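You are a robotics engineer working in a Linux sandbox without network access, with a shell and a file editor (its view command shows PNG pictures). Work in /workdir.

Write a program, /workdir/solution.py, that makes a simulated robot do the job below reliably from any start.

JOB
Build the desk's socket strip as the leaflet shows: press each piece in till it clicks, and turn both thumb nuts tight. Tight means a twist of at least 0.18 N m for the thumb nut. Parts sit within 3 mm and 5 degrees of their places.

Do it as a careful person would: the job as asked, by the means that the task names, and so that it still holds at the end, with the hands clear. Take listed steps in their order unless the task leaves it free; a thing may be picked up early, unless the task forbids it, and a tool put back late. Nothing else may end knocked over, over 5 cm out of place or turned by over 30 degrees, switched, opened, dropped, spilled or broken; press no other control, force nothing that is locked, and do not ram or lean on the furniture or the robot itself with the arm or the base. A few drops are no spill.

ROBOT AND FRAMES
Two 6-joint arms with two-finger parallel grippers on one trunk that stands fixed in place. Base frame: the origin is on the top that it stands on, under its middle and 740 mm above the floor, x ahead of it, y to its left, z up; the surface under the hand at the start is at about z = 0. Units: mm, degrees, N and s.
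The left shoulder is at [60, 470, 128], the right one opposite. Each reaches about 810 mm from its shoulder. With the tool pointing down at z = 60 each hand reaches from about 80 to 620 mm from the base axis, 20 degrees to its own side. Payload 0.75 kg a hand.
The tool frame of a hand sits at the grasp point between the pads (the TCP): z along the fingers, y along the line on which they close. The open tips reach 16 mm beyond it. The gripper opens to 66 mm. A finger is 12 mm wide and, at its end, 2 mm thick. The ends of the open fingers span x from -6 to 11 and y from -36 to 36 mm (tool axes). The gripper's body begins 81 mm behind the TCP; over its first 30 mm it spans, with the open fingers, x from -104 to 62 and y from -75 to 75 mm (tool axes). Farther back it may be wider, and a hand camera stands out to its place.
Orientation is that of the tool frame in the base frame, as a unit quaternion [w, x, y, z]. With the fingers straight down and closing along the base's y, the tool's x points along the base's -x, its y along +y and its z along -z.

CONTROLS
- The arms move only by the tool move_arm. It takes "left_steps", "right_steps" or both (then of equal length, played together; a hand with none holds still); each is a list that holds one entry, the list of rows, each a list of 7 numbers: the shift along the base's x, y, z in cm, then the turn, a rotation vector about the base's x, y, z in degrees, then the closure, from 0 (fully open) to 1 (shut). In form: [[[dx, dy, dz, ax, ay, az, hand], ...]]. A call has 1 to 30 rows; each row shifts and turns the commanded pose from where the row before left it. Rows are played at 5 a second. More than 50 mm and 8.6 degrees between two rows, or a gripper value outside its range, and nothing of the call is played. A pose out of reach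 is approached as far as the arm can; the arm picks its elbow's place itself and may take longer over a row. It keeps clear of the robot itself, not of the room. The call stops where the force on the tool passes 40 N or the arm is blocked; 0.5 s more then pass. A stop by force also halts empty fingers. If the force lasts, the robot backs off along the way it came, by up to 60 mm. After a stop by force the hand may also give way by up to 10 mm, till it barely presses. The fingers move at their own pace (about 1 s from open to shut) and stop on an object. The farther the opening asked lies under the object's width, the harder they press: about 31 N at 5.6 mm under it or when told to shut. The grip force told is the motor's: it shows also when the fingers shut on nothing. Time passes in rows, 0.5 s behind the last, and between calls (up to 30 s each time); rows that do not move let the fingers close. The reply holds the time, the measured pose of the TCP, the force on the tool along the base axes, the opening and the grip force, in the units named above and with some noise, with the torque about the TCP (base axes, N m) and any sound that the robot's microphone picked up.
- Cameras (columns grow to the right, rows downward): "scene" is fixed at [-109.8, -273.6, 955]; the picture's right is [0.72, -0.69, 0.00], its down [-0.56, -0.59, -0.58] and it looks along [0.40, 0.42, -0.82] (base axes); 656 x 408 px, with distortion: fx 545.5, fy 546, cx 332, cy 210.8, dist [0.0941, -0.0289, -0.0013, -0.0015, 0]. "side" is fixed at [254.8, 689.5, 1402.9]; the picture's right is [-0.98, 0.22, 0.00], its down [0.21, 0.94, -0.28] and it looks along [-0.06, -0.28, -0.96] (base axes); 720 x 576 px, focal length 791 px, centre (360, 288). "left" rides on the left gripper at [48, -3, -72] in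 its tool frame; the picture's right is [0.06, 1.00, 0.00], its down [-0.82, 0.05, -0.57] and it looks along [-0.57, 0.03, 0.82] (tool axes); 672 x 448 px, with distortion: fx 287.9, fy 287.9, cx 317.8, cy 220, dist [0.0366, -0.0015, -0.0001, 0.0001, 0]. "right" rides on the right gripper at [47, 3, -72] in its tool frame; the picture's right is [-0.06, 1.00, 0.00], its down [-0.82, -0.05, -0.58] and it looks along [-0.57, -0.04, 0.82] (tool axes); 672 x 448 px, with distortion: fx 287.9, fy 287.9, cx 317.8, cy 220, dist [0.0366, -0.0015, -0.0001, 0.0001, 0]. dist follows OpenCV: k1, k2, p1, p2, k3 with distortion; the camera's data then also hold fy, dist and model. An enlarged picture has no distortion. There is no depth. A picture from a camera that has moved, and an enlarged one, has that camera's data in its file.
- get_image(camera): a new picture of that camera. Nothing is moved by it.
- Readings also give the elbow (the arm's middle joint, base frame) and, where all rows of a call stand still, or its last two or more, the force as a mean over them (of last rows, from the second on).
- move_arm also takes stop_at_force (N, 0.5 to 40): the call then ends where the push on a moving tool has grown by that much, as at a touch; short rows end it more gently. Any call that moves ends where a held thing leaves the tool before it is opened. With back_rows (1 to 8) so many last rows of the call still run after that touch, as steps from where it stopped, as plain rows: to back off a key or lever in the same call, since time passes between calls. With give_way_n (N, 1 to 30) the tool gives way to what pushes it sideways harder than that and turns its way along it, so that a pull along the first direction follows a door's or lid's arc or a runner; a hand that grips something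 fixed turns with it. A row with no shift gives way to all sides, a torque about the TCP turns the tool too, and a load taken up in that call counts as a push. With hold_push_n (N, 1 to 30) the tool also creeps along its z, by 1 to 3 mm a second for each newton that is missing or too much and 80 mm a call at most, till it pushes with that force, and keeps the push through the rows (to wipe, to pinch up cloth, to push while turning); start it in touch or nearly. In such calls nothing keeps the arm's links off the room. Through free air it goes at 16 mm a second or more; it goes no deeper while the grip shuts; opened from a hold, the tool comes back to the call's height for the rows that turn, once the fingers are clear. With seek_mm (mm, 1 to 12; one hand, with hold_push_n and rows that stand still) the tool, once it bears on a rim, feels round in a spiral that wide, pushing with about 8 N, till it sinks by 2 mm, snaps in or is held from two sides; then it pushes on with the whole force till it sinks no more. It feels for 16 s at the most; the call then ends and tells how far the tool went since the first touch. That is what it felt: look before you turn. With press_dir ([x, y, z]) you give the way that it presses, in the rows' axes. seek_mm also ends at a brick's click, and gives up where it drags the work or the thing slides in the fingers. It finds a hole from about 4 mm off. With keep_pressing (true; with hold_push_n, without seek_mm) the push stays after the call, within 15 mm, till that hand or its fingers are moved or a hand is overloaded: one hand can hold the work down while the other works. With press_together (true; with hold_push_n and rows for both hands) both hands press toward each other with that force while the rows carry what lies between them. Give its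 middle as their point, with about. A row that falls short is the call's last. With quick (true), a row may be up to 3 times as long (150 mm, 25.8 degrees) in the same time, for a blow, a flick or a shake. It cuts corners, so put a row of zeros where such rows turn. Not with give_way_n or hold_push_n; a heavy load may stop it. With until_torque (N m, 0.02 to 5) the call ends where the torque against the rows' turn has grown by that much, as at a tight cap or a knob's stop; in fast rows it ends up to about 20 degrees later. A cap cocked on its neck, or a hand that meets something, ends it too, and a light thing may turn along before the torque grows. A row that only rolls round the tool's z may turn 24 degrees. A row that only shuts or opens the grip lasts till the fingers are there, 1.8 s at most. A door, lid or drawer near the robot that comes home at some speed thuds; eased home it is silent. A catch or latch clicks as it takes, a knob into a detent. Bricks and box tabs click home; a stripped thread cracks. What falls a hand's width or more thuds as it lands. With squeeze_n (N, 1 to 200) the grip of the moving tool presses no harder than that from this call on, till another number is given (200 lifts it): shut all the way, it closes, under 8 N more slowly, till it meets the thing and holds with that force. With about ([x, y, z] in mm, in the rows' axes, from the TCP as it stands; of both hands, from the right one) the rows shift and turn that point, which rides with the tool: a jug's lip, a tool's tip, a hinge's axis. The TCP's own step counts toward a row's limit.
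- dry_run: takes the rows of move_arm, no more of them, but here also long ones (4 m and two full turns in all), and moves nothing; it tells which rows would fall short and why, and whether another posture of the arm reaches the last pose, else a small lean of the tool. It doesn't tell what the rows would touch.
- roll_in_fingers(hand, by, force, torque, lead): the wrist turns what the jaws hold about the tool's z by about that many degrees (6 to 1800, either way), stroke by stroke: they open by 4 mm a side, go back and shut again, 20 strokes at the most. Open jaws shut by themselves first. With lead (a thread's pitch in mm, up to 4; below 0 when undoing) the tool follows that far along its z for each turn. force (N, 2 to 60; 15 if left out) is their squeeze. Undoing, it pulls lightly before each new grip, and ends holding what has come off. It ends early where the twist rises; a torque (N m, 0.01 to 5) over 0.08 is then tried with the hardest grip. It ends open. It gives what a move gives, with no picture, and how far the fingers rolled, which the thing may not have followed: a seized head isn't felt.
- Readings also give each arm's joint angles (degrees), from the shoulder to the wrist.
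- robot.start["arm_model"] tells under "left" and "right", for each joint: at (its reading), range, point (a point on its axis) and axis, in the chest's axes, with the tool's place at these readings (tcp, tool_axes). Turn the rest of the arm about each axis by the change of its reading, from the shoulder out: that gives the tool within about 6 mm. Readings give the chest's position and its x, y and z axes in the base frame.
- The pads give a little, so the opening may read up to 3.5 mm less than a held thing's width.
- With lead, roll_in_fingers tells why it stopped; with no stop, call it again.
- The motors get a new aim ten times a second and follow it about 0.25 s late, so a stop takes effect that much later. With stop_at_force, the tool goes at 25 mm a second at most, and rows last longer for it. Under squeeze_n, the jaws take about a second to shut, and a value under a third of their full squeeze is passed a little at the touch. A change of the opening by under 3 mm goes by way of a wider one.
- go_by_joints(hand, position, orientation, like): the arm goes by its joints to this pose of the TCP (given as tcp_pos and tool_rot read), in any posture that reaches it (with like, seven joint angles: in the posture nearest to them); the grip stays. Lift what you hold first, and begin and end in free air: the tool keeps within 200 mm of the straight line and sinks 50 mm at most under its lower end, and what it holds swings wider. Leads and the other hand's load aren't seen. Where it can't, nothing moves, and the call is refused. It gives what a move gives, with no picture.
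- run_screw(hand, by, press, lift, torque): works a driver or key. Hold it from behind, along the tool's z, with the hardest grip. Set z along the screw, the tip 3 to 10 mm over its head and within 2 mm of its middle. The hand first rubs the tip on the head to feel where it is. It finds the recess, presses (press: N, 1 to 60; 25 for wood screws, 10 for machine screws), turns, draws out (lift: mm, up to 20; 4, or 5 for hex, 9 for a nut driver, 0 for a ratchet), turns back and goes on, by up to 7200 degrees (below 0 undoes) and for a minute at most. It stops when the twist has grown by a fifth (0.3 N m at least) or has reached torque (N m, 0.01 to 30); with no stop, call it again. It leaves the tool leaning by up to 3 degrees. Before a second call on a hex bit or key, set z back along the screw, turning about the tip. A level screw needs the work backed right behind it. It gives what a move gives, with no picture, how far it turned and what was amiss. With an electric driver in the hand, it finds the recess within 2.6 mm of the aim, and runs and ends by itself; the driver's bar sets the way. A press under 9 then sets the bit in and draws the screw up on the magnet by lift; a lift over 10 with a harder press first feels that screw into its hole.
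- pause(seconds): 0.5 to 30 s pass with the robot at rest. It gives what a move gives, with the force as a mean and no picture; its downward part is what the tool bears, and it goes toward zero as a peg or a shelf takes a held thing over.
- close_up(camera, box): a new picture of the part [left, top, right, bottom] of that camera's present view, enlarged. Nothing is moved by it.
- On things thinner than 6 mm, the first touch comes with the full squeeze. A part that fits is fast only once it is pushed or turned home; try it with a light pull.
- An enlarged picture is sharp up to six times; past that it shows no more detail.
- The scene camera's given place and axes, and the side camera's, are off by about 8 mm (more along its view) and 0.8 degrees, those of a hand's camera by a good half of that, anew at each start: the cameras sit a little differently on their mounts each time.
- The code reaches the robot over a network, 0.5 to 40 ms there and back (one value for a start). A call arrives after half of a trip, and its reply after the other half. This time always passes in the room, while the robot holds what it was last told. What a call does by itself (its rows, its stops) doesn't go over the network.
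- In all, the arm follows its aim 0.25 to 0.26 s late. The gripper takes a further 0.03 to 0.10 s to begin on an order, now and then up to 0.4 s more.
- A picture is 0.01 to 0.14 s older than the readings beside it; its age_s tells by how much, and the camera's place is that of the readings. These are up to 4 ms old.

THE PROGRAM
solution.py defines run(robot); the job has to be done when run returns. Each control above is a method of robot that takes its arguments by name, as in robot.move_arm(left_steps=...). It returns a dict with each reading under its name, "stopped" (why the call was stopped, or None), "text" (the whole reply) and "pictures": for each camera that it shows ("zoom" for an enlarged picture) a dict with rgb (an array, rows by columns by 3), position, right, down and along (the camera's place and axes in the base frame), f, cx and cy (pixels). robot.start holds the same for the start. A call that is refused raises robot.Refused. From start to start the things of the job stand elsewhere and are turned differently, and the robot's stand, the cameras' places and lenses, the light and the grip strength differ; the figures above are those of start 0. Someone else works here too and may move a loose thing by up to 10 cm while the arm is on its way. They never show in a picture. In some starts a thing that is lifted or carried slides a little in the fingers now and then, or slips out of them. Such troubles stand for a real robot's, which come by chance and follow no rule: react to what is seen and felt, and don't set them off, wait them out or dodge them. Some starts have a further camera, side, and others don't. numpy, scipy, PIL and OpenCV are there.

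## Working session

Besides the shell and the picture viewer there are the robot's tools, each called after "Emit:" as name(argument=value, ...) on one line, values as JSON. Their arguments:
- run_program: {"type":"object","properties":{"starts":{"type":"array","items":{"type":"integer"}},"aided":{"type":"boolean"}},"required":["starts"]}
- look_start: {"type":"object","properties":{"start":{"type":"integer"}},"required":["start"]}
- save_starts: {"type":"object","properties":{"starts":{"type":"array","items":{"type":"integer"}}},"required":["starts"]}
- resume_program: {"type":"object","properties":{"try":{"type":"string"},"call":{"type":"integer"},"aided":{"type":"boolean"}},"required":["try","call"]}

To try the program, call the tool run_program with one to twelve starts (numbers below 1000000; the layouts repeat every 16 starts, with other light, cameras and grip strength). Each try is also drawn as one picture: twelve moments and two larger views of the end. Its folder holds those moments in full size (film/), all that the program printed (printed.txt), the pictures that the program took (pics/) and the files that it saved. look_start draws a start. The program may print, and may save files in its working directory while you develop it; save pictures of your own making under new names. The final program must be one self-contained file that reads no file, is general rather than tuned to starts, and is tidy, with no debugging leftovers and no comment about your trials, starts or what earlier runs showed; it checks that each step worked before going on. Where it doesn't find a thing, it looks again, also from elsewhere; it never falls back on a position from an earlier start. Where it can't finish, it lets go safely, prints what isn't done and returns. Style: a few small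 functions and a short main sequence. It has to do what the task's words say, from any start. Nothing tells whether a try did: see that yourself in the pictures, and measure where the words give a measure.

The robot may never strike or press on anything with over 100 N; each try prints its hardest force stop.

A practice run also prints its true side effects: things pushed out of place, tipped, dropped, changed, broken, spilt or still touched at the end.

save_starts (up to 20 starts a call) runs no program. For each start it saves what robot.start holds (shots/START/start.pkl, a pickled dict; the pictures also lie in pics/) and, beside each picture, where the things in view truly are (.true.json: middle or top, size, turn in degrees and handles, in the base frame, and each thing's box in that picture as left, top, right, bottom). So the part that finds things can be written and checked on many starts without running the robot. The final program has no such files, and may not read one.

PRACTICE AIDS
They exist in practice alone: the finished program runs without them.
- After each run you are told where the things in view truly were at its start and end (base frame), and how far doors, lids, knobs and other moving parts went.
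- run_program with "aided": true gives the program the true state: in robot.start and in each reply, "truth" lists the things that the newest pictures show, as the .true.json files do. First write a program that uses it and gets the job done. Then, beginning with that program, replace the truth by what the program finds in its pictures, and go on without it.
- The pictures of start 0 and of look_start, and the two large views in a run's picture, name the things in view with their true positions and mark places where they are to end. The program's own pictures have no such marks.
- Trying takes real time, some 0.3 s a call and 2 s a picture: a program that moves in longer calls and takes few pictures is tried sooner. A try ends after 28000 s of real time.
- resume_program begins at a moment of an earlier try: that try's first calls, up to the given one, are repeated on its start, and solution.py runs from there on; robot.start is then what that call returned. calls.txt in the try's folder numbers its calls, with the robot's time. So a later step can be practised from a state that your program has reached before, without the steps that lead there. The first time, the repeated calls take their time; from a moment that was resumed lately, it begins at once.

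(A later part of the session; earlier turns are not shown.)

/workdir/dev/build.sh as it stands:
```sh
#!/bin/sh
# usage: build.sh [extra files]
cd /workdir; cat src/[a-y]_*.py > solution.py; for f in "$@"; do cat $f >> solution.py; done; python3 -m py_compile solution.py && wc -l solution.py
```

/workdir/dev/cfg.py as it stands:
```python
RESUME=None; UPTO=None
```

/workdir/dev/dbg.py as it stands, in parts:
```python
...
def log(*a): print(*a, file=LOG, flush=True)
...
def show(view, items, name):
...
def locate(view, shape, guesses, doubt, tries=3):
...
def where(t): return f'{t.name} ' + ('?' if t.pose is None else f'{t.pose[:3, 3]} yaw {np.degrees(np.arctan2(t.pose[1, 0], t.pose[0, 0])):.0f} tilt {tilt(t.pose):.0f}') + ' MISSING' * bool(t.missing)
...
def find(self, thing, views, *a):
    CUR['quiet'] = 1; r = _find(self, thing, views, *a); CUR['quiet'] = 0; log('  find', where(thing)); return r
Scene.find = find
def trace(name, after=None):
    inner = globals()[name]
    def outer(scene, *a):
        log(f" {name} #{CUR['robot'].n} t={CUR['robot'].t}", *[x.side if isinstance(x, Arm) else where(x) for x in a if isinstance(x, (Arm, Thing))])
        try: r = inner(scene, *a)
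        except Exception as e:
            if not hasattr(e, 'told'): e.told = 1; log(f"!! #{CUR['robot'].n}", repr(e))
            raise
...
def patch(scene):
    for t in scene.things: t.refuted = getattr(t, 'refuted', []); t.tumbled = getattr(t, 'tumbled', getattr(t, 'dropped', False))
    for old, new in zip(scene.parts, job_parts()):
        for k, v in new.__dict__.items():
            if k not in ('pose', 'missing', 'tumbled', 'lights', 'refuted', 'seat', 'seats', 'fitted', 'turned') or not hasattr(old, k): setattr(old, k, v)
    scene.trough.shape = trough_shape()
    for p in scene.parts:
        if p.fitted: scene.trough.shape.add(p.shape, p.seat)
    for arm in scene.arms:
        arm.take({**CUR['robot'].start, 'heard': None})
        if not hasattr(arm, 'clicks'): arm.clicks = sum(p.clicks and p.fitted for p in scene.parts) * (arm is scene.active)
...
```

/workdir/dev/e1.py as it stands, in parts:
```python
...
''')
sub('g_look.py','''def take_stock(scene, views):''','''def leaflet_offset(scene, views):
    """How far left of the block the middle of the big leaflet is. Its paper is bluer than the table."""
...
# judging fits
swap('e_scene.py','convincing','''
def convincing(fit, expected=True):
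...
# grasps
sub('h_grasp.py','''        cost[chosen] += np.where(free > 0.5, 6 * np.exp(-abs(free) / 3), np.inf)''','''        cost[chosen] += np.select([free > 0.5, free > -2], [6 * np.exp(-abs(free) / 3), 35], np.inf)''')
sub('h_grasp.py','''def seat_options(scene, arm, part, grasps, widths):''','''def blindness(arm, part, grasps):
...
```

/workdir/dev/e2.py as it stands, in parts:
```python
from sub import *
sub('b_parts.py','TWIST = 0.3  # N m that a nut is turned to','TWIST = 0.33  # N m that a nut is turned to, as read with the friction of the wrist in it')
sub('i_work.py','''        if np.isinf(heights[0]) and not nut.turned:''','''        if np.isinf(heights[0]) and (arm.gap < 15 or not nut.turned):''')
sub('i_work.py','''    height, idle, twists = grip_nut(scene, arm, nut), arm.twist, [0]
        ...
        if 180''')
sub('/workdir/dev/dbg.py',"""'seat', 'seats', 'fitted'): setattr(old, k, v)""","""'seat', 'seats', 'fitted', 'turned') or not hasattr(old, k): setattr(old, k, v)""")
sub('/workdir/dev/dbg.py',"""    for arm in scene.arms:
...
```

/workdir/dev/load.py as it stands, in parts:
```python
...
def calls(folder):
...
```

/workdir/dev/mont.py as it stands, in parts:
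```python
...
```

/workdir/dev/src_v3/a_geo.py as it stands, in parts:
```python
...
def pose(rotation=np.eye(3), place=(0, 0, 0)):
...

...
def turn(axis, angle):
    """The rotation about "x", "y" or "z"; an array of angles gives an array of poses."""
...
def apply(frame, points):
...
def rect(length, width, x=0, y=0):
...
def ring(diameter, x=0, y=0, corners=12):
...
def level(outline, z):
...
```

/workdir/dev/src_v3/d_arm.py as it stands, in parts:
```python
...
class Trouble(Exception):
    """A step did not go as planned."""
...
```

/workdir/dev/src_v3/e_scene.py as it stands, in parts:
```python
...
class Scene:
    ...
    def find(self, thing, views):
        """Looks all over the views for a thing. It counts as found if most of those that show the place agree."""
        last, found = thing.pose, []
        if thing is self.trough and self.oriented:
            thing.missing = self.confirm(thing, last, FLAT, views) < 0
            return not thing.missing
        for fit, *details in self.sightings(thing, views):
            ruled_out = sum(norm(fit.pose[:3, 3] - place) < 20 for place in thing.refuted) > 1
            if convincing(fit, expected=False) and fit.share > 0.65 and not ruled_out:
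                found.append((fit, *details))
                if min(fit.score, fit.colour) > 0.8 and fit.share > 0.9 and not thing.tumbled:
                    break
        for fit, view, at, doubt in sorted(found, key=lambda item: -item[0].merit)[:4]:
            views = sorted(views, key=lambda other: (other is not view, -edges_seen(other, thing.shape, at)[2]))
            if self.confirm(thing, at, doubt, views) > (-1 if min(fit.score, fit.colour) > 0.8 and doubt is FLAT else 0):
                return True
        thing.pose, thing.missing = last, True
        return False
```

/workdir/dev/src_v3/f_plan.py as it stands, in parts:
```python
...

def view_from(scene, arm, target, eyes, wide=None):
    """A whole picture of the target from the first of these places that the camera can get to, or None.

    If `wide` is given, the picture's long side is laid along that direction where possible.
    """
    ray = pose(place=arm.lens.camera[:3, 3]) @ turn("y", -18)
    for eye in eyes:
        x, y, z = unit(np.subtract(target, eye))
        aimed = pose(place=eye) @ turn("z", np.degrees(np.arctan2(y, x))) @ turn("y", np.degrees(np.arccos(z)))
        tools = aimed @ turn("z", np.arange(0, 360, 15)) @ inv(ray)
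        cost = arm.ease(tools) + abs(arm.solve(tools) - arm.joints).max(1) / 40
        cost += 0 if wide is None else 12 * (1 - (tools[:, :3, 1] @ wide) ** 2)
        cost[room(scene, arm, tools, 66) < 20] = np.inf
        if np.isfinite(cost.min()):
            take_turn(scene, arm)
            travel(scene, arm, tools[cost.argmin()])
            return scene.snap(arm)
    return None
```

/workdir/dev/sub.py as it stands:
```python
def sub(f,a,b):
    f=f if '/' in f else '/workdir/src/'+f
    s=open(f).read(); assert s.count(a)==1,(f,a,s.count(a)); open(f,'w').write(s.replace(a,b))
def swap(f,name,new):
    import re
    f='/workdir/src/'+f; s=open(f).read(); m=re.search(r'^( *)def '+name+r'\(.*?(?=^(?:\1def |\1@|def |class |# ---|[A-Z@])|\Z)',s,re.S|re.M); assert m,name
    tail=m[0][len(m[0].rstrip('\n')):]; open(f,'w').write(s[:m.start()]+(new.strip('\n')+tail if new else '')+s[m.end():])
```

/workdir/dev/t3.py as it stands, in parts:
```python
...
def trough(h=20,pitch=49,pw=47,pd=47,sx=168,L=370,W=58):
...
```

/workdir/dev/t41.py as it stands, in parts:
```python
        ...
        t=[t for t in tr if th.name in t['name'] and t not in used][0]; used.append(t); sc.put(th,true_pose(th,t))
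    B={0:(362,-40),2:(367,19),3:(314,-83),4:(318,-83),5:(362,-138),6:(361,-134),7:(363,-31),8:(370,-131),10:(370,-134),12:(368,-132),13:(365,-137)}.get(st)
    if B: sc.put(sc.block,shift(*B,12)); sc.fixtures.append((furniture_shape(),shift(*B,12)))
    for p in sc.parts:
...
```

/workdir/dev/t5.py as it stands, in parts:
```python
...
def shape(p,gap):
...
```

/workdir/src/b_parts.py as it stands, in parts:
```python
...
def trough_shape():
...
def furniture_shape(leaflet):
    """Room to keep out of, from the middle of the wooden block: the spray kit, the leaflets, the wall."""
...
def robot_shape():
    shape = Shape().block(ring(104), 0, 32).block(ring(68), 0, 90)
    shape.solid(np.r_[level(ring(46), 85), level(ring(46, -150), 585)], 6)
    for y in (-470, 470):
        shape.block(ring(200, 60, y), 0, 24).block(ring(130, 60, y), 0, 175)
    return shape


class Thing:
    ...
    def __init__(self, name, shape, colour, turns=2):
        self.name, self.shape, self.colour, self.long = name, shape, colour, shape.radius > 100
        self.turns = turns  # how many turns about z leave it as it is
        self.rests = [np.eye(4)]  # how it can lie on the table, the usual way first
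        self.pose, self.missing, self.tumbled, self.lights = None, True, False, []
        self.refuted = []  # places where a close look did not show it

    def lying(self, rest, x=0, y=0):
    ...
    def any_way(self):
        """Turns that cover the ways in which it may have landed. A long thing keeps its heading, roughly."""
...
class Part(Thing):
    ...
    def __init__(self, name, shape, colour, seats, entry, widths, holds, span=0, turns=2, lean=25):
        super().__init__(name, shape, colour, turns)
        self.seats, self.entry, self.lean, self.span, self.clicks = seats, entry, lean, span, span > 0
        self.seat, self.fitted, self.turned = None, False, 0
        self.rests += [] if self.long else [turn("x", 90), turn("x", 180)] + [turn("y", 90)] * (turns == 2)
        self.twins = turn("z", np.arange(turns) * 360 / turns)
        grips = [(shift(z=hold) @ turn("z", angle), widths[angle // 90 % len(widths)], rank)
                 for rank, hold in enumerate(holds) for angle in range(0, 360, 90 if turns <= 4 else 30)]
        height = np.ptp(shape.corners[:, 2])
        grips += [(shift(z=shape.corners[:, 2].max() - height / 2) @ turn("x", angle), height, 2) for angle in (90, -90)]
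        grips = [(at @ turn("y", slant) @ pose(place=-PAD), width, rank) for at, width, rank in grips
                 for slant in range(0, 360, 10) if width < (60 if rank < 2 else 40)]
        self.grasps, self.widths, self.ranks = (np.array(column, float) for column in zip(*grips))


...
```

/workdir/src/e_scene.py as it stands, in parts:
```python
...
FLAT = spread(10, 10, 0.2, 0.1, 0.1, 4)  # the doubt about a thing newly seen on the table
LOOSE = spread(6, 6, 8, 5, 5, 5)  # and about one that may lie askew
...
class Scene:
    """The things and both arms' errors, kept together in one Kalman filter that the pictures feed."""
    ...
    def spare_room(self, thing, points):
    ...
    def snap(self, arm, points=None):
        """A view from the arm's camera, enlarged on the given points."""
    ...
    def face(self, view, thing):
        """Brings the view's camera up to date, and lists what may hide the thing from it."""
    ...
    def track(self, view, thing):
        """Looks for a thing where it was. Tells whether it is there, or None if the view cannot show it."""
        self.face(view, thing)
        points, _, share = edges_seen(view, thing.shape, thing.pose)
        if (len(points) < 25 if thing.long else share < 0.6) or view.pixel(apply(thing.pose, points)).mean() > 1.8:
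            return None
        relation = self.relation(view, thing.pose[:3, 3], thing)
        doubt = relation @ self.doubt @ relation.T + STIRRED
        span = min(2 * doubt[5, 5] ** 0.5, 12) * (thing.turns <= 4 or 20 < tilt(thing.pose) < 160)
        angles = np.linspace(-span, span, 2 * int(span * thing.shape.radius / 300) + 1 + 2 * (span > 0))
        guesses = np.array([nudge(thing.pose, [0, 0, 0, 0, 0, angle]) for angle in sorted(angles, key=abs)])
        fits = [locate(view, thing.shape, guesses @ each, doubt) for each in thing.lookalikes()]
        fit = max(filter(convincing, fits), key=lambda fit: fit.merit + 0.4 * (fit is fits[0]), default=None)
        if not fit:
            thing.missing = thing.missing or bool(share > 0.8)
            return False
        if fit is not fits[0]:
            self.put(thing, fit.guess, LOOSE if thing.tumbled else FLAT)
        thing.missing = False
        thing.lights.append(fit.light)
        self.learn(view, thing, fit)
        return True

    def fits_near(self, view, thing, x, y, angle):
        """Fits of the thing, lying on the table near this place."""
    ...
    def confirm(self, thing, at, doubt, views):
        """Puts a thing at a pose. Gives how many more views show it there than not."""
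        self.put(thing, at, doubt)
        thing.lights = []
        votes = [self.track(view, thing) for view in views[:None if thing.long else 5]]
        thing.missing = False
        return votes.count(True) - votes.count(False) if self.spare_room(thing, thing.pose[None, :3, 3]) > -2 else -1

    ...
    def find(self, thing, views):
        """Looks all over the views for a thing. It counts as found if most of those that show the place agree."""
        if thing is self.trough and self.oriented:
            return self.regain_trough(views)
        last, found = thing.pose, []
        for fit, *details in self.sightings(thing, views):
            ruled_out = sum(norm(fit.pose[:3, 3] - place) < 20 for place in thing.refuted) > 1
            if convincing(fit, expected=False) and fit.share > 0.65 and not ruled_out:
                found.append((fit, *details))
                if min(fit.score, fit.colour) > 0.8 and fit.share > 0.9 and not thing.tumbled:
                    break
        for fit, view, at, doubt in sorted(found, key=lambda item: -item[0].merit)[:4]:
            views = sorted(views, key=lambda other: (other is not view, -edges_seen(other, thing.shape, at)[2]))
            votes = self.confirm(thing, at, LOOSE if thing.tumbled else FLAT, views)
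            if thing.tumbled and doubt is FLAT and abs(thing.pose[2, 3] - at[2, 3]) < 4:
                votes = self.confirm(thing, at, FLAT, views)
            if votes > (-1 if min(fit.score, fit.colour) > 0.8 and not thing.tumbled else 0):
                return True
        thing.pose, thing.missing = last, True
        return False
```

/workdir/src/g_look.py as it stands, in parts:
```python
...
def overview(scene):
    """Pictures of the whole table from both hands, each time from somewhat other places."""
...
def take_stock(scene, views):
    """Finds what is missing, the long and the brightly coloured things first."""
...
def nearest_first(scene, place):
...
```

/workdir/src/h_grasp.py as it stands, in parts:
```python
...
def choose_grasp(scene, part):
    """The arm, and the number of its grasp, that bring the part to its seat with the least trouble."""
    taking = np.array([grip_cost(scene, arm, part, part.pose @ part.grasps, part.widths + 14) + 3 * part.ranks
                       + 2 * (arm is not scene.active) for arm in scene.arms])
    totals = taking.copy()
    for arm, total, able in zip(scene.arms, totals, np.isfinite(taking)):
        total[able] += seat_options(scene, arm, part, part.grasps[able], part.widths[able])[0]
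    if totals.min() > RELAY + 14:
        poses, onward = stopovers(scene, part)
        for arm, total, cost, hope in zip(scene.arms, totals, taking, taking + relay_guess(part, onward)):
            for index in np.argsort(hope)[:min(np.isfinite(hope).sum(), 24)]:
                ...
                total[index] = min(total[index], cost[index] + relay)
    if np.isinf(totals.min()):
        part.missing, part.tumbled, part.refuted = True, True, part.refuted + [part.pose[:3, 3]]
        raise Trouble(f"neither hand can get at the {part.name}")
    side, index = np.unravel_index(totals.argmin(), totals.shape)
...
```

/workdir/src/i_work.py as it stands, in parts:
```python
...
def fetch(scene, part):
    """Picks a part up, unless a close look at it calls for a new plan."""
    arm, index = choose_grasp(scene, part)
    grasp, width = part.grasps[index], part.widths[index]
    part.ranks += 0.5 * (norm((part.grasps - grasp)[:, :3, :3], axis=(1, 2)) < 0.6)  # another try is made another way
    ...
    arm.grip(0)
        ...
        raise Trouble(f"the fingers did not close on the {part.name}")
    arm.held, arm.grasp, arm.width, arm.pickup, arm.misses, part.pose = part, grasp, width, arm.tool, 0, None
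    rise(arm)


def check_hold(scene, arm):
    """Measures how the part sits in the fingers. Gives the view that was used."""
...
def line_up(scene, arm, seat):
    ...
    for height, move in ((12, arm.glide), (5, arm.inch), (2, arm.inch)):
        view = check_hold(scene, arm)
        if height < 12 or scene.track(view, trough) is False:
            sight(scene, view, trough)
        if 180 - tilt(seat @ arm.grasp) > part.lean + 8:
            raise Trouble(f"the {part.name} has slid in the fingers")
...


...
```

```bash
cd /workdir/dev && cat > e3.py <<'E'
from sub import *
sub('i_work.py','''        view = check_hold(scene, arm)
        if height < 12 or scene.track(view, trough) is False:
            sight(scene, view, trough)
''','''        sight(scene, check_hold(scene, arm), trough, in_view=height < 12)
''')
swap('i_work.py','sight','''
def sight(scene, view, thing, in_view=True):
    """Brings up to date where a thing is. It has to be at its place, and as a rule in the view."""
    seen = scene.track(view, thing)
    if not seen and (in_view or seen is not None):
        thing.missing, thing.refuted = True, thing.refuted + [thing.pose[:3, 3]]
        raise Trouble(f"the {thing.name} is not where it was")
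''')
for f in ('t17.py','t41.py'):
    sub('/workdir/dev/'+f,'furniture_shape()','furniture_shape(250+{7:-50,11:120,15:-45}.get(st,0))')
    sub('/workdir/dev/'+f,'7:(363,-31),','7:(372,-35),11:(367,-44),9:(372,-135),')
E
python3 e3.py; ls ../shots; (python3 t17.py 0 2 3 4 5 6 7 > /tmp/a.txt &  python3 t17.py 8 9 10 11 12 13 14 > /tmp/b.txt; wait); cat /tmp/a.txt /tmp/b.txt
```

```text
0
10
11
12
13
14
2
3
4
5
6
7
8
9
0 41s blam:L10>10c4 grem:L0>0c2 whim:L0>0c2 redm:L10>10c4 grem:L20>20c4 blum:L0>0c2 facf:L0>0c2 thun:R20>20(120,120,0)L0>0c2 thun:L10>10(120,120,0)L0>0c3 yeli:L0>0c1 yeli:L0>0c2 orac:L0>0c2 whic:R0>0(150,-30,90)L40>50c9 blac:L40>50c11
2 31s blam:L0>0c3 grem:L0>0c2 whim:L0>0c2 redm:L20>20c5 grem:L0>0c2 blum:L0>0c2 facf:L0>0c2 thun:L0>0c2 thun:R0>0(150,-90,0)L0>0c3 yeli:L0>0c1 yeli:L20>20c3 orac:L0>0c2 whic:L0>0(120,150,90)L40>50c9 blac:R30>30(120,150,90)L40>50c11
3 28s blam:L0>0c3 grem:L20>20c5 whim:L10>10c4 redm:L0>0c2 grem:L10>10c4 blum:L0>0c2 facf:L0>0c2 thun:L0>0c2 thun:R10>10(360,30,0)L0>0c3 yeli:L0>0c1 yeli:R10>10c2 orac:L0>0c2 whic:R0>0(120,-150,90)L40>50c9 blac:R0>0(120,-120,90)L40>50c12
4 44s blam:L0>0c3 grem:L0>0c2 whim:L0>0c2 redm:L0>0c2 grem:L20>20c4 blum:L0>0c2 facf:L0>0c2 thun:L0>0c2 thun:R0>0(120,60,0)L0>0c4 yeli:L0>0c1 yeli:L0>0c1 orac:R0>0(120,60,0)L0>0c2 whic:R10>10(120,-180,90)L40>50c9 blac:L0>0(420,510,90)L40>50c10
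5 21s blam:L10>10c4 grem:L10>10c3 whim:L0>0c2 redm:L0>0c2 grem:L20>20c5 blum:L0>0c2 facf:L0>0c2 thun:R0>0c2 thun:R0>0(120,-30,0)L0>0c3 yeli:R20>20c4 yeli:R20>20c6 orac:L0>0c2 whic:L40>50c8 blac:R40>50c10
6 28s blam:L0>0c2 grem:L0>0c2 whim:L0>0c2 redm:L0>0c2 grem:L0>0c2 blum:L0>0c2 facf:L0>0c2 thun:R0>0c2 thun:R0>0(180,30,0)L0>0c3 yeli:R0>0c2 yeli:R0>0c2 orac:L20>20c3 whic:L0>0(420,510,90)L40>50c8 blac:L40>50c11
7 10s blam:L0>0c3 grem:L20>20c4 whim:L0>0c2 redm:L0>0c2 grem:L0>0c2 blum:L0>0c2 facf:L0>0c2 thun:L0>0c2 thun:L0>0c3 yeli:R20>20c5 yeli:L20>20c3 orac:L0>0c2 whic:L0>0(450,510,90)L40>50c9 blac:L40>50c11
8 29s blam:L0>0c2 grem:L10>10c4 whim:L20>20c4 redm:L10>10c4 grem:L0>0c2 blum:L0>0c3 facf:L0>0c2 thun:R0>0c2 thun:L0>0c3 yeli:L0>0c2 yeli:L10>10c2 orac:R10>10(150,60,0)L0>0c1 whic:R0>0(150,60,90)L40>50c8 blac:L40>50c10
9 45s blam:L0>0c2 grem:L0>0c2 whim:L0>0c2 redm:L10>10c3 grem:L0>0c2 blum:L10>10c3 facf:L0>0c2 thun:L0>0c2 thun:R10>10(150,-90,0)R0>0c2 yeli:R10>10c2 yeli:R20>20c3 orac:R0>0(150,-30,0)L0>0c1 whic:R0>0(150,-90,90)L40>50c8 blac:R0>0(150,-90,90)L40>50c10
10 76s blam:L0>0c2 grem:L0>0c2 whim:L0>0c2 redm:L0>0c2 grem:L0>0c2 blum:L20>20c6 facf:L0>0c2 thun:R0>0c2 thun:R0>0(120,-60,0)L0>0c3 yeli:R10>10(330,30,0)L0>0c2 yeli:R0>0(120,-60,0)L0>0c2 orac:R10>10c2 whic:R20>20(120,-120,90)R40>50c8 blac:R10>10(120,-120,90)R40>50c10
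11 1s blam:L0>0c3 grem:L0>0c2 whim:L0>0c2 redm:L20>20c10 grem:L0>0c2 blum:L0>0c2 facf:L0>0c2 thun:R0>0c3 thun:L0>0c3 yeli:R10>10c3 yeli:R10>10c3 orac:L20>20c3 whic:L30>60c13 blac:L30>60c14
12 63s blam:L0>0c3 grem:L0>0c3 whim:L0>0c2 redm:L10>10c3 grem:L0>0c2 blum:L0>0c2 facf:L0>0c2 thun:L0>0c2 thun:R0>0(150,-30,0)L0>0c4 yeli:R10>10(150,60,0)L0>0c1 yeli:R0>0(150,-30,0)L0>0c2 orac:L0>0c2 whic:R30>30(150,60,90)L40>50c9 blac:R10>10(150,-90,90)L40>50c11
13 31s blam:L0>0c3 grem:L10>10c4 whim:L0>0c2 redm:L0>0c2 grem:L0>0c2 blum:L0>0c2 facf:L0>0c2 thun:R0>0c2 thun:R0>0(120,-90,0)L0>0c5 yeli:L0>0c1 yeli:R20>20c3 orac:L0>0c2 whic:R10>10(390,-30,90)L40>50c8 blac:R40>50c12
14 60s blam:L0>0c2 grem:L0>0c2 whim:L0>0c2 redm:L0>0c2 grem:L0>0c2 blum:L0>0c2 facf:L0>0c2 thun:R0>0c3 thun:R10>10(120,-90,0)L0>0c3 yeli:R0>0(120,-90,0)L0>0c1 yeli:R0>0(120,-90,0)L10>10c2 orac:R40>40(180,180,0)L0>0c1 whic:L40>50c8 blac:R0>0(180,30,90)L40>50c10
```

```bash
cd /workdir && echo "RESUME='/workdir/runs/021_start18/cp361.pkl'; UPTO=8" > dev/cfg.py && dev/build.sh dev/dbg.py dev/cfg.py && tail -n +385 runs/021_start18/calls.txt | head -5 | cut -c1-150
```

```text
1715 solution.py
385 565.6 s move_arm
386 566.8 s move_arm
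387 568.3 s move_arm
388 568.4 s close_up
389 579.2 s move_arm
```

Emit:
resume_program(try="021_start18", call=387)

```text
start 18: the program ran to its end; ended at 958 s after 111 calls; force stops 0; side effects: none; picture: runs/022_start18/film.png
truly, at the start (base frame, mm): socket trough middle [306.0, 240.0, 26.0], turned -83.0 degrees; face frame middle [407.0, 264.0, 8.0], turned -91.0 degrees; black switch module middle [489.0, 390.0, 19.0], turned 95.0 degrees; grey fuse module middle [180.0, 241.0, 17.0], turned 163.0 degrees; white socket module middle [241.0, 546.0, 17.0], turned -12.0 degrees; red socket module middle [190.0, 383.0, 17.0], turned -76.0 degrees; green charging module middle [482.0, 298.0, 17.0], turned -14.0 degrees; blue network module middle [479.0, 560.0, 17.0], turned 153.0 degrees; thumb nut middle [485.0, 146.0, 8.0], turned 55.0 degrees; yellow network insert middle [156.0, 17.0, 15.0], turned 57.0 degrees; thumb nut middle [500.0, -118.0, 8.0], turned -29.0 degrees; yellow network insert middle [90.0, -12.0, 15.0], turned -105.0 degrees; white charger middle [160.0, 106.0, 12.0], turned -155.0 degrees; black charger middle [531.0, 10.0, 12.0], turned -10.0 degrees; orange fuse carrier middle [228.0, 8.0, 15.0], turned 69.0 degrees; spray caddy middle [299.0, -500.0, 21.0], turned -90.0 degrees
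truly, at the end (base frame, mm): socket trough middle [302.0, 244.0, 26.0], turned -83.0 degrees; face frame middle [302.0, 245.0, 32.0], turned -84.0 degrees; black switch module middle [288.0, 366.0, 27.0], turned 96.0 degrees; grey fuse module middle [294.0, 317.0, 26.0], turned -173.0 degrees; white socket module middle [299.0, 268.0, 25.0], turned -83.0 degrees; red socket module middle [305.0, 220.0, 26.0], turned -83.0 degrees; green charging module middle [310.0, 171.0, 25.0], turned 97.0 degrees; blue network module middle [316.0, 122.0, 25.0], turned 96.0 degrees; thumb nut middle [316.0, 92.0, 53.0], turned 96.0 degrees; yellow network insert middle [156.0, 17.0, 15.0], turned 57.0 degrees; thumb nut middle [500.0, -118.0, 8.0], turned -29.0 degrees; yellow network insert middle [90.0, -12.0, 15.0], turned -105.0 degrees; white charger middle [160.0, 106.0, 12.0], turned -155.0 degrees; black charger middle [531.0, 10.0, 12.0], turned -10.0 degrees; orange fuse carrier middle [228.0, 8.0, 15.0], turned 69.0 degrees; spray caddy middle [299.0, -500.0, 21.0], turned -90.0 degrees
Trouble: the fingers did not close on the thumb nut.
Trouble: the thumb nut is not where it was.
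Trouble: neither hand can get at the thumb nut.
Trouble: neither hand can get at the thumb nut.
Trouble: the left arm fell short.
Trouble: the left arm fell short.
Trouble: the left arm fell short.
Trouble: the left arm fell short.
Trouble: the left arm fell short.
Trouble: the left arm fell short.
Trouble: the left arm fell short.
Trouble: the left arm fell short.
Not fitted: thumb nut, thumb nut, yellow network insert, yellow network insert, orange fuse carrier, white charger, black charger.
```

```bash
cd /workdir && cat runs/022_start18/log.txt | cut -c1-190 | head -70; cat dev/fm.sh
```

```text
== cp361 cpu=2 thumb nut
 tighten #361 t=0 thumb nut [325.9  78.1  55.4] yaw -23 tilt 1
 stroke #362 t=571.9 left thumb nut [325.9  78.1  55.4] yaw -23 tilt 1
 grip_nut #362 t=571.9 left thumb nut [325.9  78.1  55.4] yaw -23 tilt 1
 height_in_seat #364 t=575.7 thumb nut [325.9  78.1  55.4] yaw -23 tilt 1
     f365_1.jpg trough s0.82 c0.83 sh0.89 m15.7 [-0.8 -0.8  1.9  0.2 -0.  -0.4]
     f365_2.jpg thumb nut s0.32 c0.41 sh0.76 m-2.2 [ 1.5  0.4 -4.  -0.1  0.9  0.1]
   -> ('sits', 'thumb nut', inf, array([-0.3,  0.9,  7.2,  0.3, -0.6,  0.2]))
!! #379 Trouble('the fingers did not close on the thumb nut')
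 recover #379 t=589.0 left
== cp382 cpu=4 thumb nut
 search #382 t=592.6 thumb nut [325.9  78.1  55.4] yaw -23 tilt 1 MISSING
  find thumb nut [326.4  93.6  58.4] yaw 74 tilt 60
== cp388 cpu=19 thumb nut
 fetch #388 t=607.9 thumb nut [326.4  93.6  58.4] yaw 74 tilt 60
     f391_3.jpg thumb nut s0.48 c0.65 sh0.70 m0.2 [-0.8  0.8 -3.6 -2.5 -5.6 -8.2]
     f391_4.jpg thumb nut s0.42 c0.27 sh0.80 m-1.5 [-1.  -0.1 -3.7  1.4  4.9 -1. ]
!! #391 Trouble('the thumb nut is not where it was')
 recover #391 t=632.7 left
== cp393 cpu=20 thumb nut
 search #393 t=635.5 thumb nut [326.4  93.6  58.4] yaw 74 tilt 60 MISSING
  find thumb nut [314.1  89.2  44.3] yaw 141 tilt 92
== cp399 cpu=34 thumb nut
 fetch #399 t=650.1 thumb nut [314.1  89.2  44.3] yaw 141 tilt 92
     f402_5.jpg thumb nut s0.74 c0.67 sh0.59 m1.5 [11.7 -1.6 -3.9  5.5 -4.8 -3. ]
     f402_6.jpg thumb nut s0.71 c0.42 sh0.74 m1.3 [11.3  0.5  1.5 -1.5 -0.3 -4.1]
     f402_7.jpg block s0.87 c0.69 sh0.25 m3.2 [ 0.   2.9  0.9 -0.3 -0.   0.3]
     f402_8.jpg trough s0.70 c0.97 sh0.15 m5.5 [-0.5  0.1  3.7  0.6  0.  -0.3]
   -> []
== cp402 cpu=40 thumb nut
 fetch #402 t=679.4 thumb nut [324.9  86.7  40. ] yaw 75 tilt 87
!! #402 Trouble('neither hand can get at the thumb nut')
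 recover #402 t=679.4 left
== cp404 cpu=47 thumb nut
 search #404 t=689.1 thumb nut [324.9  86.7  40. ] yaw 75 tilt 87 MISSING
  find thumb nut [324.9  86.7  40. ] yaw 75 tilt 87 MISSING
  find thumb nut [154.9 437.3   7.8] yaw 75 tilt 98
== cp437 cpu=77 thumb nut
 fetch #437 t=777.0 thumb nut [154.9 437.3   7.8] yaw 75 tilt 98
!! #437 Trouble('neither hand can get at the thumb nut')
 recover #437 t=777.0 left
== cp438 cpu=85 thumb nut
 search #438 t=800.7 thumb nut [154.9 437.3   7.8] yaw 75 tilt 98 MISSING
  find thumb nut [160.8 493.6  17. ] yaw -172 tilt 103
== cp445 cpu=98 thumb nut
 fetch #445 t=816.1 thumb nut [160.8 493.6  17. ] yaw -172 tilt 103
!! #447 Trouble('the left arm fell short')
 recover #447 t=842.8 left
== cp449 cpu=105 thumb nut
 fetch #449 t=845.3 thumb nut [160.8 493.6  17. ] yaw -172 tilt 103
!! #451 Trouble('the left arm fell short')
 recover #451 t=859.7 left
== cp453 cpu=113 thumb nut
 fetch #453 t=862.2 thumb nut [160.8 493.6  17. ] yaw -172 tilt 103
!! #454 Trouble('the left arm fell short')
 recover #454 t=874.8 left
== cp456 cpu=122 thumb nut
 fetch #456 t=877.3 thumb nut [160.8 493.6  17. ] yaw -172 tilt 103
!! #457 Trouble('the left arm fell short')
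 recover #457 t=889.1 left
== cp459 cpu=131 thumb nut
 fetch #459 t=891.6 thumb nut [160.8 493.6  17. ] yaw -172 tilt 103
!! #460 Trouble('the left arm fell short')
 recover #460 t=903.6 left
== cp462 cpu=139 thumb nut
 fetch #462 t=906.1 thumb nut [160.8 493.6  17. ] yaw -172 tilt 103
!! #463 Trouble('the left arm fell short')
 recover #463 t=918.9 left
== cp465 cpu=148 thumb nut
 fetch #465 t=921.4 thumb nut [160.8 493.6  17. ] yaw -172 tilt 103
#!/bin/sh
# usage: fm.sh folder cols width names...   (overlay names without .jpg, or film moments)
cd /workdir; R=runs/$1; c=$2; w=$3; shift 3; L=""; for n in "$@"; do L="$L $(ls $R/$n*.jpg $R/film/$n* 2>/dev/null | head -1)"; done; rm -f v/a.png; python3 dev/mont.py v/a.png $c $w 1.0 $L
```

```bash
cd /workdir && R1=runs/021_start18; R2=runs/022_start18; python3 dev/mont.py v/a.png 3 560 1.0 $R1/f358_114.jpg $R1/f361_117.jpg $R1/f365_118.jpg $R1/f388_120.jpg $R2/f365_2.jpg $R2/f391_3.jpg; cd dev; python3 t43.py ../runs/022_start18 1 21 | cut -c1-200
```

```text
1 27 [  5.2   7.4 -53.7] [  -1.9    0.5 -131.8] g40.1 [325.7  78.8  88.3] z [-2.5 -0.6] j6 -29 F [-1  0  1] T [-0.05 -0.01  0.01] 
2 10 [0. 0. 0.] [  8.2   3.  190.6] g40.1 [324.3  80.1  84.9] z [-3.3  0.2] j6 161 F [-1  2  0] T [ 0.04  0.03 -0.01] 
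3 4 [0. 0. 0.] [ -0.7  -0.  -12. ] g40.1 [324.3  79.7  85.1] z [-3.6 -0. ] j6 149 F [-1  1  0] T [0.04 0.02 0.02] 
4 close_up
5 4 [-4.4 -4.3  4.1] [-1.4 -4.1 -0.1] g40.1 [321.6  76.   76.7] z [-0.5 -0.2] j6 152 F [ 4 -4  0] T [0.08 0.1  0.  ] 
6 1 [-2.1  1.  -4. ] [ 0.2  0.4 -0.2] g40.1 [320.1  77.3  73.5] z [-0.6 -0.1] j6 151 F [ 2 -3  0] T [0.08 0.03 0.02] 
7 1 [-0.6 -0.2 -4. ] [ 0.1  0.3 -0.1] g40.1 [320.2  77.1  71.3] z [-0.5 -0.2] j6 151 F [ 2 -3  1] T [ 0.07  0.04 -0.02] 
8 1 [-0.7 -0.  -3.4] [0.2 0.4 0.1] g40.1 [318.8  77.   70.3] z [-0.7 -0.3] j6 151 F [ 1 -1  0] T [ 0.   -0.03  0.02] 
9 1 [ 0.8  0.1 -2.4] [0.3 0.1 0.1] g40.1 [318.   78.2  70.6] z [-0.8 -0. ] j6 151 F [-2  2 -1] T [-0.09 -0.09 -0.01] 
10 1 [ 1.6 -1.1 -2.7] [0.1 0.  0.1] g40.1 [318.6  77.6  71.3] z [-0.8 -0. ] j6 151 F [-2  2  0] T [ 0.06  0.02 -0.01] 
11 1 [ 1.  -0.5 -0.3] [0.1 0.  0.1] g40.1 [319.6  76.2  72.7] z [-0.6 -0.4] j6 151 F [-2  3 -1] T [-0.02  0.    0.01] 
12 1 [-0.1  0.9  0. ] [0.4 0.2 0.1] g40.1 [319.7  75.8  72.2] z [-0.8 -0.2] j6 151 F [-2  3  0] T [-0.06 -0.02 -0.01] 
13 1 [-0.2  1.3  0. ] [ 0.2  0.1 -0.1] g40.1 [319.5  76.7  72.7] z [-0.9  0.2] j6 151 F [-2  2 -1] T [-0.05 -0.03 -0.01] 
14 1 [0.  0.3 0. ] [-0.2 -0.   0. ] g40.1 [319.6  76.6  72.7] z [-0.9  0.2] j6 151 F [-2  2 -1] T [-0.04 -0.02  0.  ] 
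15 1 [-0.1  0.4  0. ] [-0.2 -0.   0. ] g40.1 [319.9  76.3  72.7] z [-0.8 -0. ] j6 151 F [ 0 -1  1] T [0.08 0.05 0.02] 
16 1 [-0.4  0.7  0. ] [ 0.1  0.  -0.1] g40.1 [320.4  76.7  72.1] z [-0.8 -0. ] j6 151 F [ 1 -2  2] T [0.11 0.06 0.  ] 
17 1 [-0.9  0.3  0. ] [ 0.1  0.  -0.1] g40.1 [319.5  77.7  70.7] z [-0.9  0.2] j6 151 F [ 1 -2  2] T [0.09 0.06 0.  ] 
18 2 [0. 0. 0.] [0. 0. 0.] g0.1 [319.4  77.8  70.2] z [-1.1  0.2] j6 151 F [ 1 -1  0] T [0.01 0.04 0.03] 
19 2 [0. 0. 0.] [0. 0. 0.] g0.1 [319.4  77.9  70.1] z [-1.   0.3] j6 151 F [ 0 -2  0] T [ 0.02  0.02 -0.01] 
20 2 [0. 0. 0.] [0. 0. 0.] g9.9 [319.4  78.1  70. ] z [-1.   0.3] j6 151 F [ 0 -1  0] T [ 0.   -0.01 -0.02] 
21 5 [-0.7  0.6 46.7] [-0.1  0.  -0.2] g9.9 [318.1  80.2 102.1] z [-2.   1.7] j6 151 F [ 0  0 -2] T [-0.06 -0.05 -0.04] 
```

View /workdir/v/a.png

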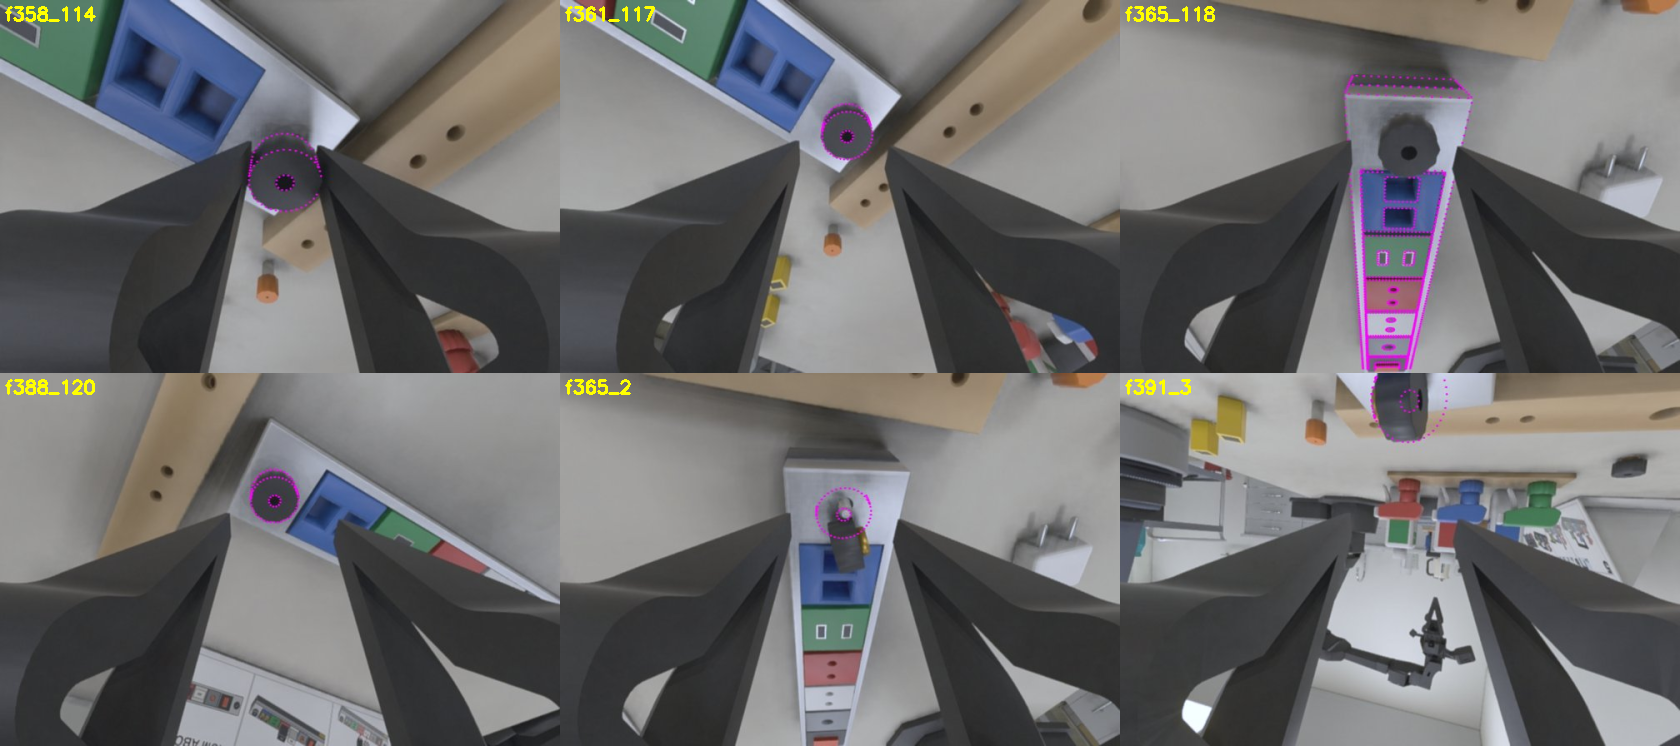

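```bash
cd /workdir && ls runs/022_start18/film runs/022_start18/pics | head -30; head -8 runs/022_start18/calls.txt; sed -n 386,394p runs/022_start18/calls.txt; cd dev; python3 t43.py ../runs/021_start18 385 387 | cut -c1-200; python3 - <<'E'
from load import *
s,L=calls('022_start18'); print({k:v for k,v in s.items() if 'left' in k or k=='t'}); print(np.array(L[0][1]['left_steps'][0])[:,:6].cumsum(0).round(1)[::3])
E
```

```text
runs/022_start18/film:
00_0s.png
01_31s.png
02_99s.png
03_128s.png
04_163s.png
05_230s.png
06_292s.png
07_411s.png
08_510s.png
09_636s.png
10_889s.png
11_958s.png

runs/022_start18/pics:
432_zoom.json
432_zoom.png
451_zoom.json
451_zoom.png
454_zoom.json
454_zoom.png
456_zoom.json
456_zoom.png
459_zoom.json
459_zoom.png
464_zoom.json
464_zoom.png
466_zoom.json
466_zoom.png
468_zoom.json
1 0.2 s close_up
2 0.5 s close_up
3 8.1 s move_arm
4 9.9 s move_arm
5 9.9 s close_up
6 12.0 s move_arm
7 12.0 s close_up
8 15.1 s move_arm
386 563.5 s move_arm
387 565.0 s move_arm
388 571.9 s move_arm
389 574.4 s move_arm
390 575.7 s move_arm
391 575.8 s close_up
392 578.4 s move_arm
393 579.1 s move_arm
394 579.9 s move_arm
385 2 [0. 0. 0.] [0. 0. 0.] g40.4 [319.9  78.8  56.7] z [-1.5  0.3] j6 87 F [-1  2  0] T [-0.06 -0.02  0.06] 
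386 3 [ 0.5 -0.5 27. ] [-0.8 -0.6  0. ] g40.4 [319.8  79.3  69.8] z [-1.5  0.6] j6 87 F [ 0  0 -2] T [-0.09 -0.07  0.  ] 
387 5 [-1.   1.5 44.7] [ 0.   0.  -0.1] g40.4 [319.6  78.8 114.7] z [-1.6  0.5] j6 87 F [ 0  0 -2] T [-0.03 -0.07 -0.01] 
{'t': 565.0, 'left_tcp_pos': [318.7, 72.5, 121.5], 'left_tool_rot': [-0.006, -0.412, 0.911, 0.005], 'left_contact_force': [0.2, 0.9, -2.2], 'left_wrist_torque': [-0.07, -0.07, 0.02], 'left_finger_gap': 40.1, 'left_finger_force': 0.1, 'left_joint angles': [56.7, 25.2, 0.0, 75.0, 0.6, 80.5, 105.1], 'left_elbow': [161.7, 317.1, 372.9], "left joints allow a turn about the tool's z of": [280.0, -70.0]}
[[   0.     0.    -0.2    0.1    0.1   -0.5]
 [   0.2    0.2   -2.1    1.7    1.1   -7.3]
 [   0.2    0.2   -2.5    1.3    1.1  -22. ]
 [   0.3    0.3   -3.     0.8    1.1  -42.4]
 [   0.4    0.4   -3.6    0.2    1.   -65.8]
 [   0.4    0.5   -4.2   -0.5    0.9  -89.2]
 [   0.5    0.6   -4.8   -1.1    0.8 -109.5]
 [   0.5    0.7   -5.2   -1.6    0.6 -124.2]
 [   0.5    0.7   -5.4   -1.8    0.5 -131.3]]
```

```bash
cd /workdir/dev && cat > e4.py <<'E'
from sub import *
sub('b_parts.py','ring(200, 60, y), 0, 24)','ring(226, 60, y), 0, 24)')
sub('b_parts.py','''        self.pose, self.missing, self.tumbled, self.lights = None, True, False, []
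        self.refuted = []  # places where a close look did not show it
''','''        self.pose, self.missing, self.tumbled = None, True, False
        self.lights, self.merit = [], 0  # of the fits since it was found
        self.refuted = []  # places where a close look did not show it

    def refute(self, tumbled=False):
        """Notes that it is not where, or not as, it was thought to be."""
        self.missing, self.tumbled = True, self.tumbled or tumbled
        self.refuted.append(self.pose[:3, 3])
''')
sub('b_parts.py','self.seat, self.fitted, self.turned = None, False, 0','self.seat, self.fitted, self.turned, self.tries = None, False, 0, 0')
sub('e_scene.py','''        thing.lights.append(fit.light)
''','''        thing.lights, thing.merit = thing.lights + [fit.light], thing.merit + fit.merit
''')
sub('e_scene.py','''        thing.lights = []
''','''        thing.lights, thing.merit = [], 0
''')
sub('e_scene.py','''            votes = self.confirm(thing, at, LOOSE if thing.tumbled else FLAT, views)
            if thing.tumbled and doubt is FLAT and abs(thing.pose[2, 3] - at[2, 3]) < 4:
                votes = self.confirm(thing, at, FLAT, views)
            if votes > (-1 if min(fit.score, fit.colour) > 0.8 and not thing.tumbled else 0):
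                return True
        thing.pose, thing.missing = last, True
        return False
''','''            if self.confirm(thing, at, doubt, views) > (-1 if min(fit.score, fit.colour) > 0.8 and doubt is FLAT else 0):
                return True
        thing.pose, thing.missing = last, True
        return False

    def study(self, thing, views):
        """Works out from close views how a thing lies that may have landed in any way. Tells whether they show it."""
        last, guesses, trials = thing.pose, [], []
        for view in views:
            guesses += [(fit.merit + 1, fit.guess, FLAT) for fit in self.fits_near(view, thing, *last[:2, 3], 0) if fit]
            fit = locate(view, thing.shape, pose(place=last[:3, 3]) @ thing.any_way(), 2 * LOOSE, 8)
            guesses += [(fit.merit, fit.pose, LOOSE)] if fit else []
        for _, at, doubt in sorted(guesses, key=lambda guess: -guess[0])[:6]:
            if self.confirm(thing, at, doubt, views) > 0:
                points = apply(thing.pose, np.r_[thing.shape.corners, thing.shape.edges[:, :3]])
                unsupported = abs(np.minimum(self.spare_room(thing, points), points[:, 2]).min())
                trials.append((thing.merit + 2 * (doubt is FLAT) - max(unsupported - 3, 0) / 2, thing.pose, doubt))
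        thing.pose = last
        return bool(trials) and self.confirm(thing, *max(trials, key=lambda trial: trial[0])[1:], views) > 0
''')
sub('f_plan.py','''def view_from(scene, arm, target, eyes, wide=None):
    """A whole picture of the target from the first of these places that the camera can get to, or None.

    If `wide` is given, the picture's long side is laid along that direction where possible.
''','''def view_from(scene, arm, target, eyes, wide=None, points=None):
    """A picture of the target from the first of these places that the camera can get to, or None.

    Its long side is laid along `wide` where possible, and it is enlarged on `points`, if these are given.
''')
sub('f_plan.py','return scene.snap(arm)','return scene.snap(arm, points)')
swap('g_look.py','search','''
def look_around(scene, thing, height, size=None):
    """Views from three sides of where a thing was last, enlarged on a cube of this size if one is given."""
    place, views = thing.pose[:3, 3], []
    points = place + np.r_[level(rect(size, size), -size / 2), level(rect(size, size), size / 2)] if size else None
    for bearing in np.array([0, 120, 240]) + 50 * (scene.surveys + len(thing.refuted)):
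        eyes = [place + apply(turn("z", bearing + off), [out, 0, up])[0]
                for out, up in ((130, height), (60, height + 20), (60, height + 70)) for off in (0, 40, -40)]
        tries = (view_from(scene, arm, place, eyes, points=points) for arm in nearest_first(scene, place))
        views.append(next(filter(None, tries), None))
    return [view for view in views if view]


def search(scene, thing):
    """Looks for a thing: around where it was last, and failing that all over the table. If it fell, looks closer."""
    views = [] if thing.pose is None else look_around(scene, thing, 255)
    if not (views and scene.find(thing, views)):
        take_stock(scene, overview(scene))
    if thing.missing:
        thing.tumbled, thing.refuted = thing in scene.parts, []
        raise Trouble(f"the {thing.name} was not found")
    if thing.tumbled and not thing.long and not scene.study(thing, look_around(scene, thing, 150, 90)):
        thing.refute()
''')
sub('h_grasp.py','''        part.missing, part.tumbled, part.refuted = True, True, part.refuted + [part.pose[:3, 3]]
''','''        part.refute(tumbled=True)
''')
sub('i_work.py','''        thing.missing, thing.refuted = True, thing.refuted + [thing.pose[:3, 3]]
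''','''        thing.refute()
''')
sub('i_work.py','''    arm, index = choose_grasp(scene, part)
    grasp, width''','''    part.tries += 1
    if part.tries % 4 == 0:
        return part.refute(tumbled=True)
    arm, index = choose_grasp(scene, part)
    grasp, width''')
sub('i_work.py','''    arm.held, arm.grasp, arm.width, arm.pickup, arm.misses, part.pose = part, grasp, width, arm.tool, 0, None
''','''    arm.held, arm.grasp, arm.width, arm.pickup, arm.misses = part, grasp, width, arm.tool, 0
    part.pose, part.tries, part.refuted = None, 0, []
''')
sub('/workdir/dev/dbg.py',"Scene.find = find\n","""Scene.find = find
_study = Scene.study
def study(self, thing, views):
    CUR['quiet'] = 1; r = _study(self, thing, views); CUR['quiet'] = 0; log('  study', r, where(thing), round(thing.merit, 1))
    for k, view in enumerate(views): self.face(view, thing); show(view, [(thing.shape, thing.pose)], f"s{CUR['robot'].n:03d}_{k}.jpg")
    return r
Scene.study = study
""")
sub('/workdir/dev/dbg.py',"'fitted', 'turned')","'fitted', 'turned', 'merit')")
sub('/workdir/dev/dbg.py',"t.refuted = getattr(t, 'refuted', []);","t.refuted = getattr(t, 'refuted', []); t.merit = 0;")
sub('/workdir/dev/dbg.py',"    scene.trough.shape = trough_shape()\n","    scene.trough.shape = trough_shape(); scene.fixtures[0] = robot_shape(), np.eye(4)\n")
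E
python3 e4.py; cd ..; echo "RESUME='/workdir/runs/021_start18/cp361.pkl'; UPTO=8" > dev/cfg.py && dev/build.sh dev/dbg.py dev/cfg.py
```

```text
1752 solution.py
```

Emit:
resume_program(try="021_start18", call=387)

```text
start 18: the program ran to its end; ended at 1595 s after 311 calls; force stops 0; side effects: none; picture: runs/023_start18/film.png
truly, at the start (base frame, mm): socket trough middle [306.0, 240.0, 26.0], turned -83.0 degrees; face frame middle [407.0, 264.0, 8.0], turned -91.0 degrees; black switch module middle [489.0, 390.0, 19.0], turned 95.0 degrees; grey fuse module middle [180.0, 241.0, 17.0], turned 163.0 degrees; white socket module middle [241.0, 546.0, 17.0], turned -12.0 degrees; red socket module middle [190.0, 383.0, 17.0], turned -76.0 degrees; green charging module middle [482.0, 298.0, 17.0], turned -14.0 degrees; blue network module middle [479.0, 560.0, 17.0], turned 153.0 degrees; thumb nut middle [485.0, 146.0, 8.0], turned 55.0 degrees; yellow network insert middle [156.0, 17.0, 15.0], turned 57.0 degrees; thumb nut middle [500.0, -118.0, 8.0], turned -29.0 degrees; yellow network insert middle [90.0, -12.0, 15.0], turned -105.0 degrees; white charger middle [160.0, 106.0, 12.0], turned -155.0 degrees; black charger middle [531.0, 10.0, 12.0], turned -10.0 degrees; orange fuse carrier middle [228.0, 8.0, 15.0], turned 69.0 degrees; spray caddy middle [299.0, -500.0, 21.0], turned -90.0 degrees
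truly, at the end (base frame, mm): socket trough middle [301.0, 246.0, 26.0], turned -84.0 degrees; face frame middle [301.0, 246.0, 32.0], turned -84.0 degrees; black switch module middle [288.0, 368.0, 27.0], turned 96.0 degrees; grey fuse module middle [293.0, 319.0, 26.0], turned -173.0 degrees; white socket module middle [298.0, 270.0, 25.0], turned -83.0 degrees; red socket module middle [304.0, 221.0, 26.0], turned -84.0 degrees; green charging module middle [309.0, 173.0, 25.0], turned 96.0 degrees; blue network module middle [314.0, 124.0, 25.0], turned 96.0 degrees; thumb nut middle [315.0, 94.0, 53.0], turned 107.0 degrees; yellow network insert middle [156.0, 17.0, 15.0], turned 57.0 degrees; thumb nut middle [500.0, -118.0, 8.0], turned -29.0 degrees; yellow network insert middle [90.0, -12.0, 15.0], turned -105.0 degrees; white charger middle [160.0, 106.0, 12.0], turned -155.0 degrees; black charger middle [531.0, 10.0, 12.0], turned -10.0 degrees; orange fuse carrier middle [228.0, 8.0, 15.0], turned 69.0 degrees; spray caddy middle [299.0, -500.0, 21.0], turned -90.0 degrees
Trouble: the fingers did not close on the thumb nut.
Trouble: the thumb nut does not sit in the fingers as it should.
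Trouble: the thumb nut does not sit in the fingers as it should.
Trouble: the thumb nut does not sit in the fingers as it should.
Trouble: the fingers did not close on the thumb nut.
Trouble: the fingers did not close on the thumb nut.
Trouble: the fingers did not close on the thumb nut.
Trouble: the fingers did not close on the thumb nut.
Not fitted: thumb nut, thumb nut, yellow network insert, yellow network insert, orange fuse carrier, white charger, black charger.
```

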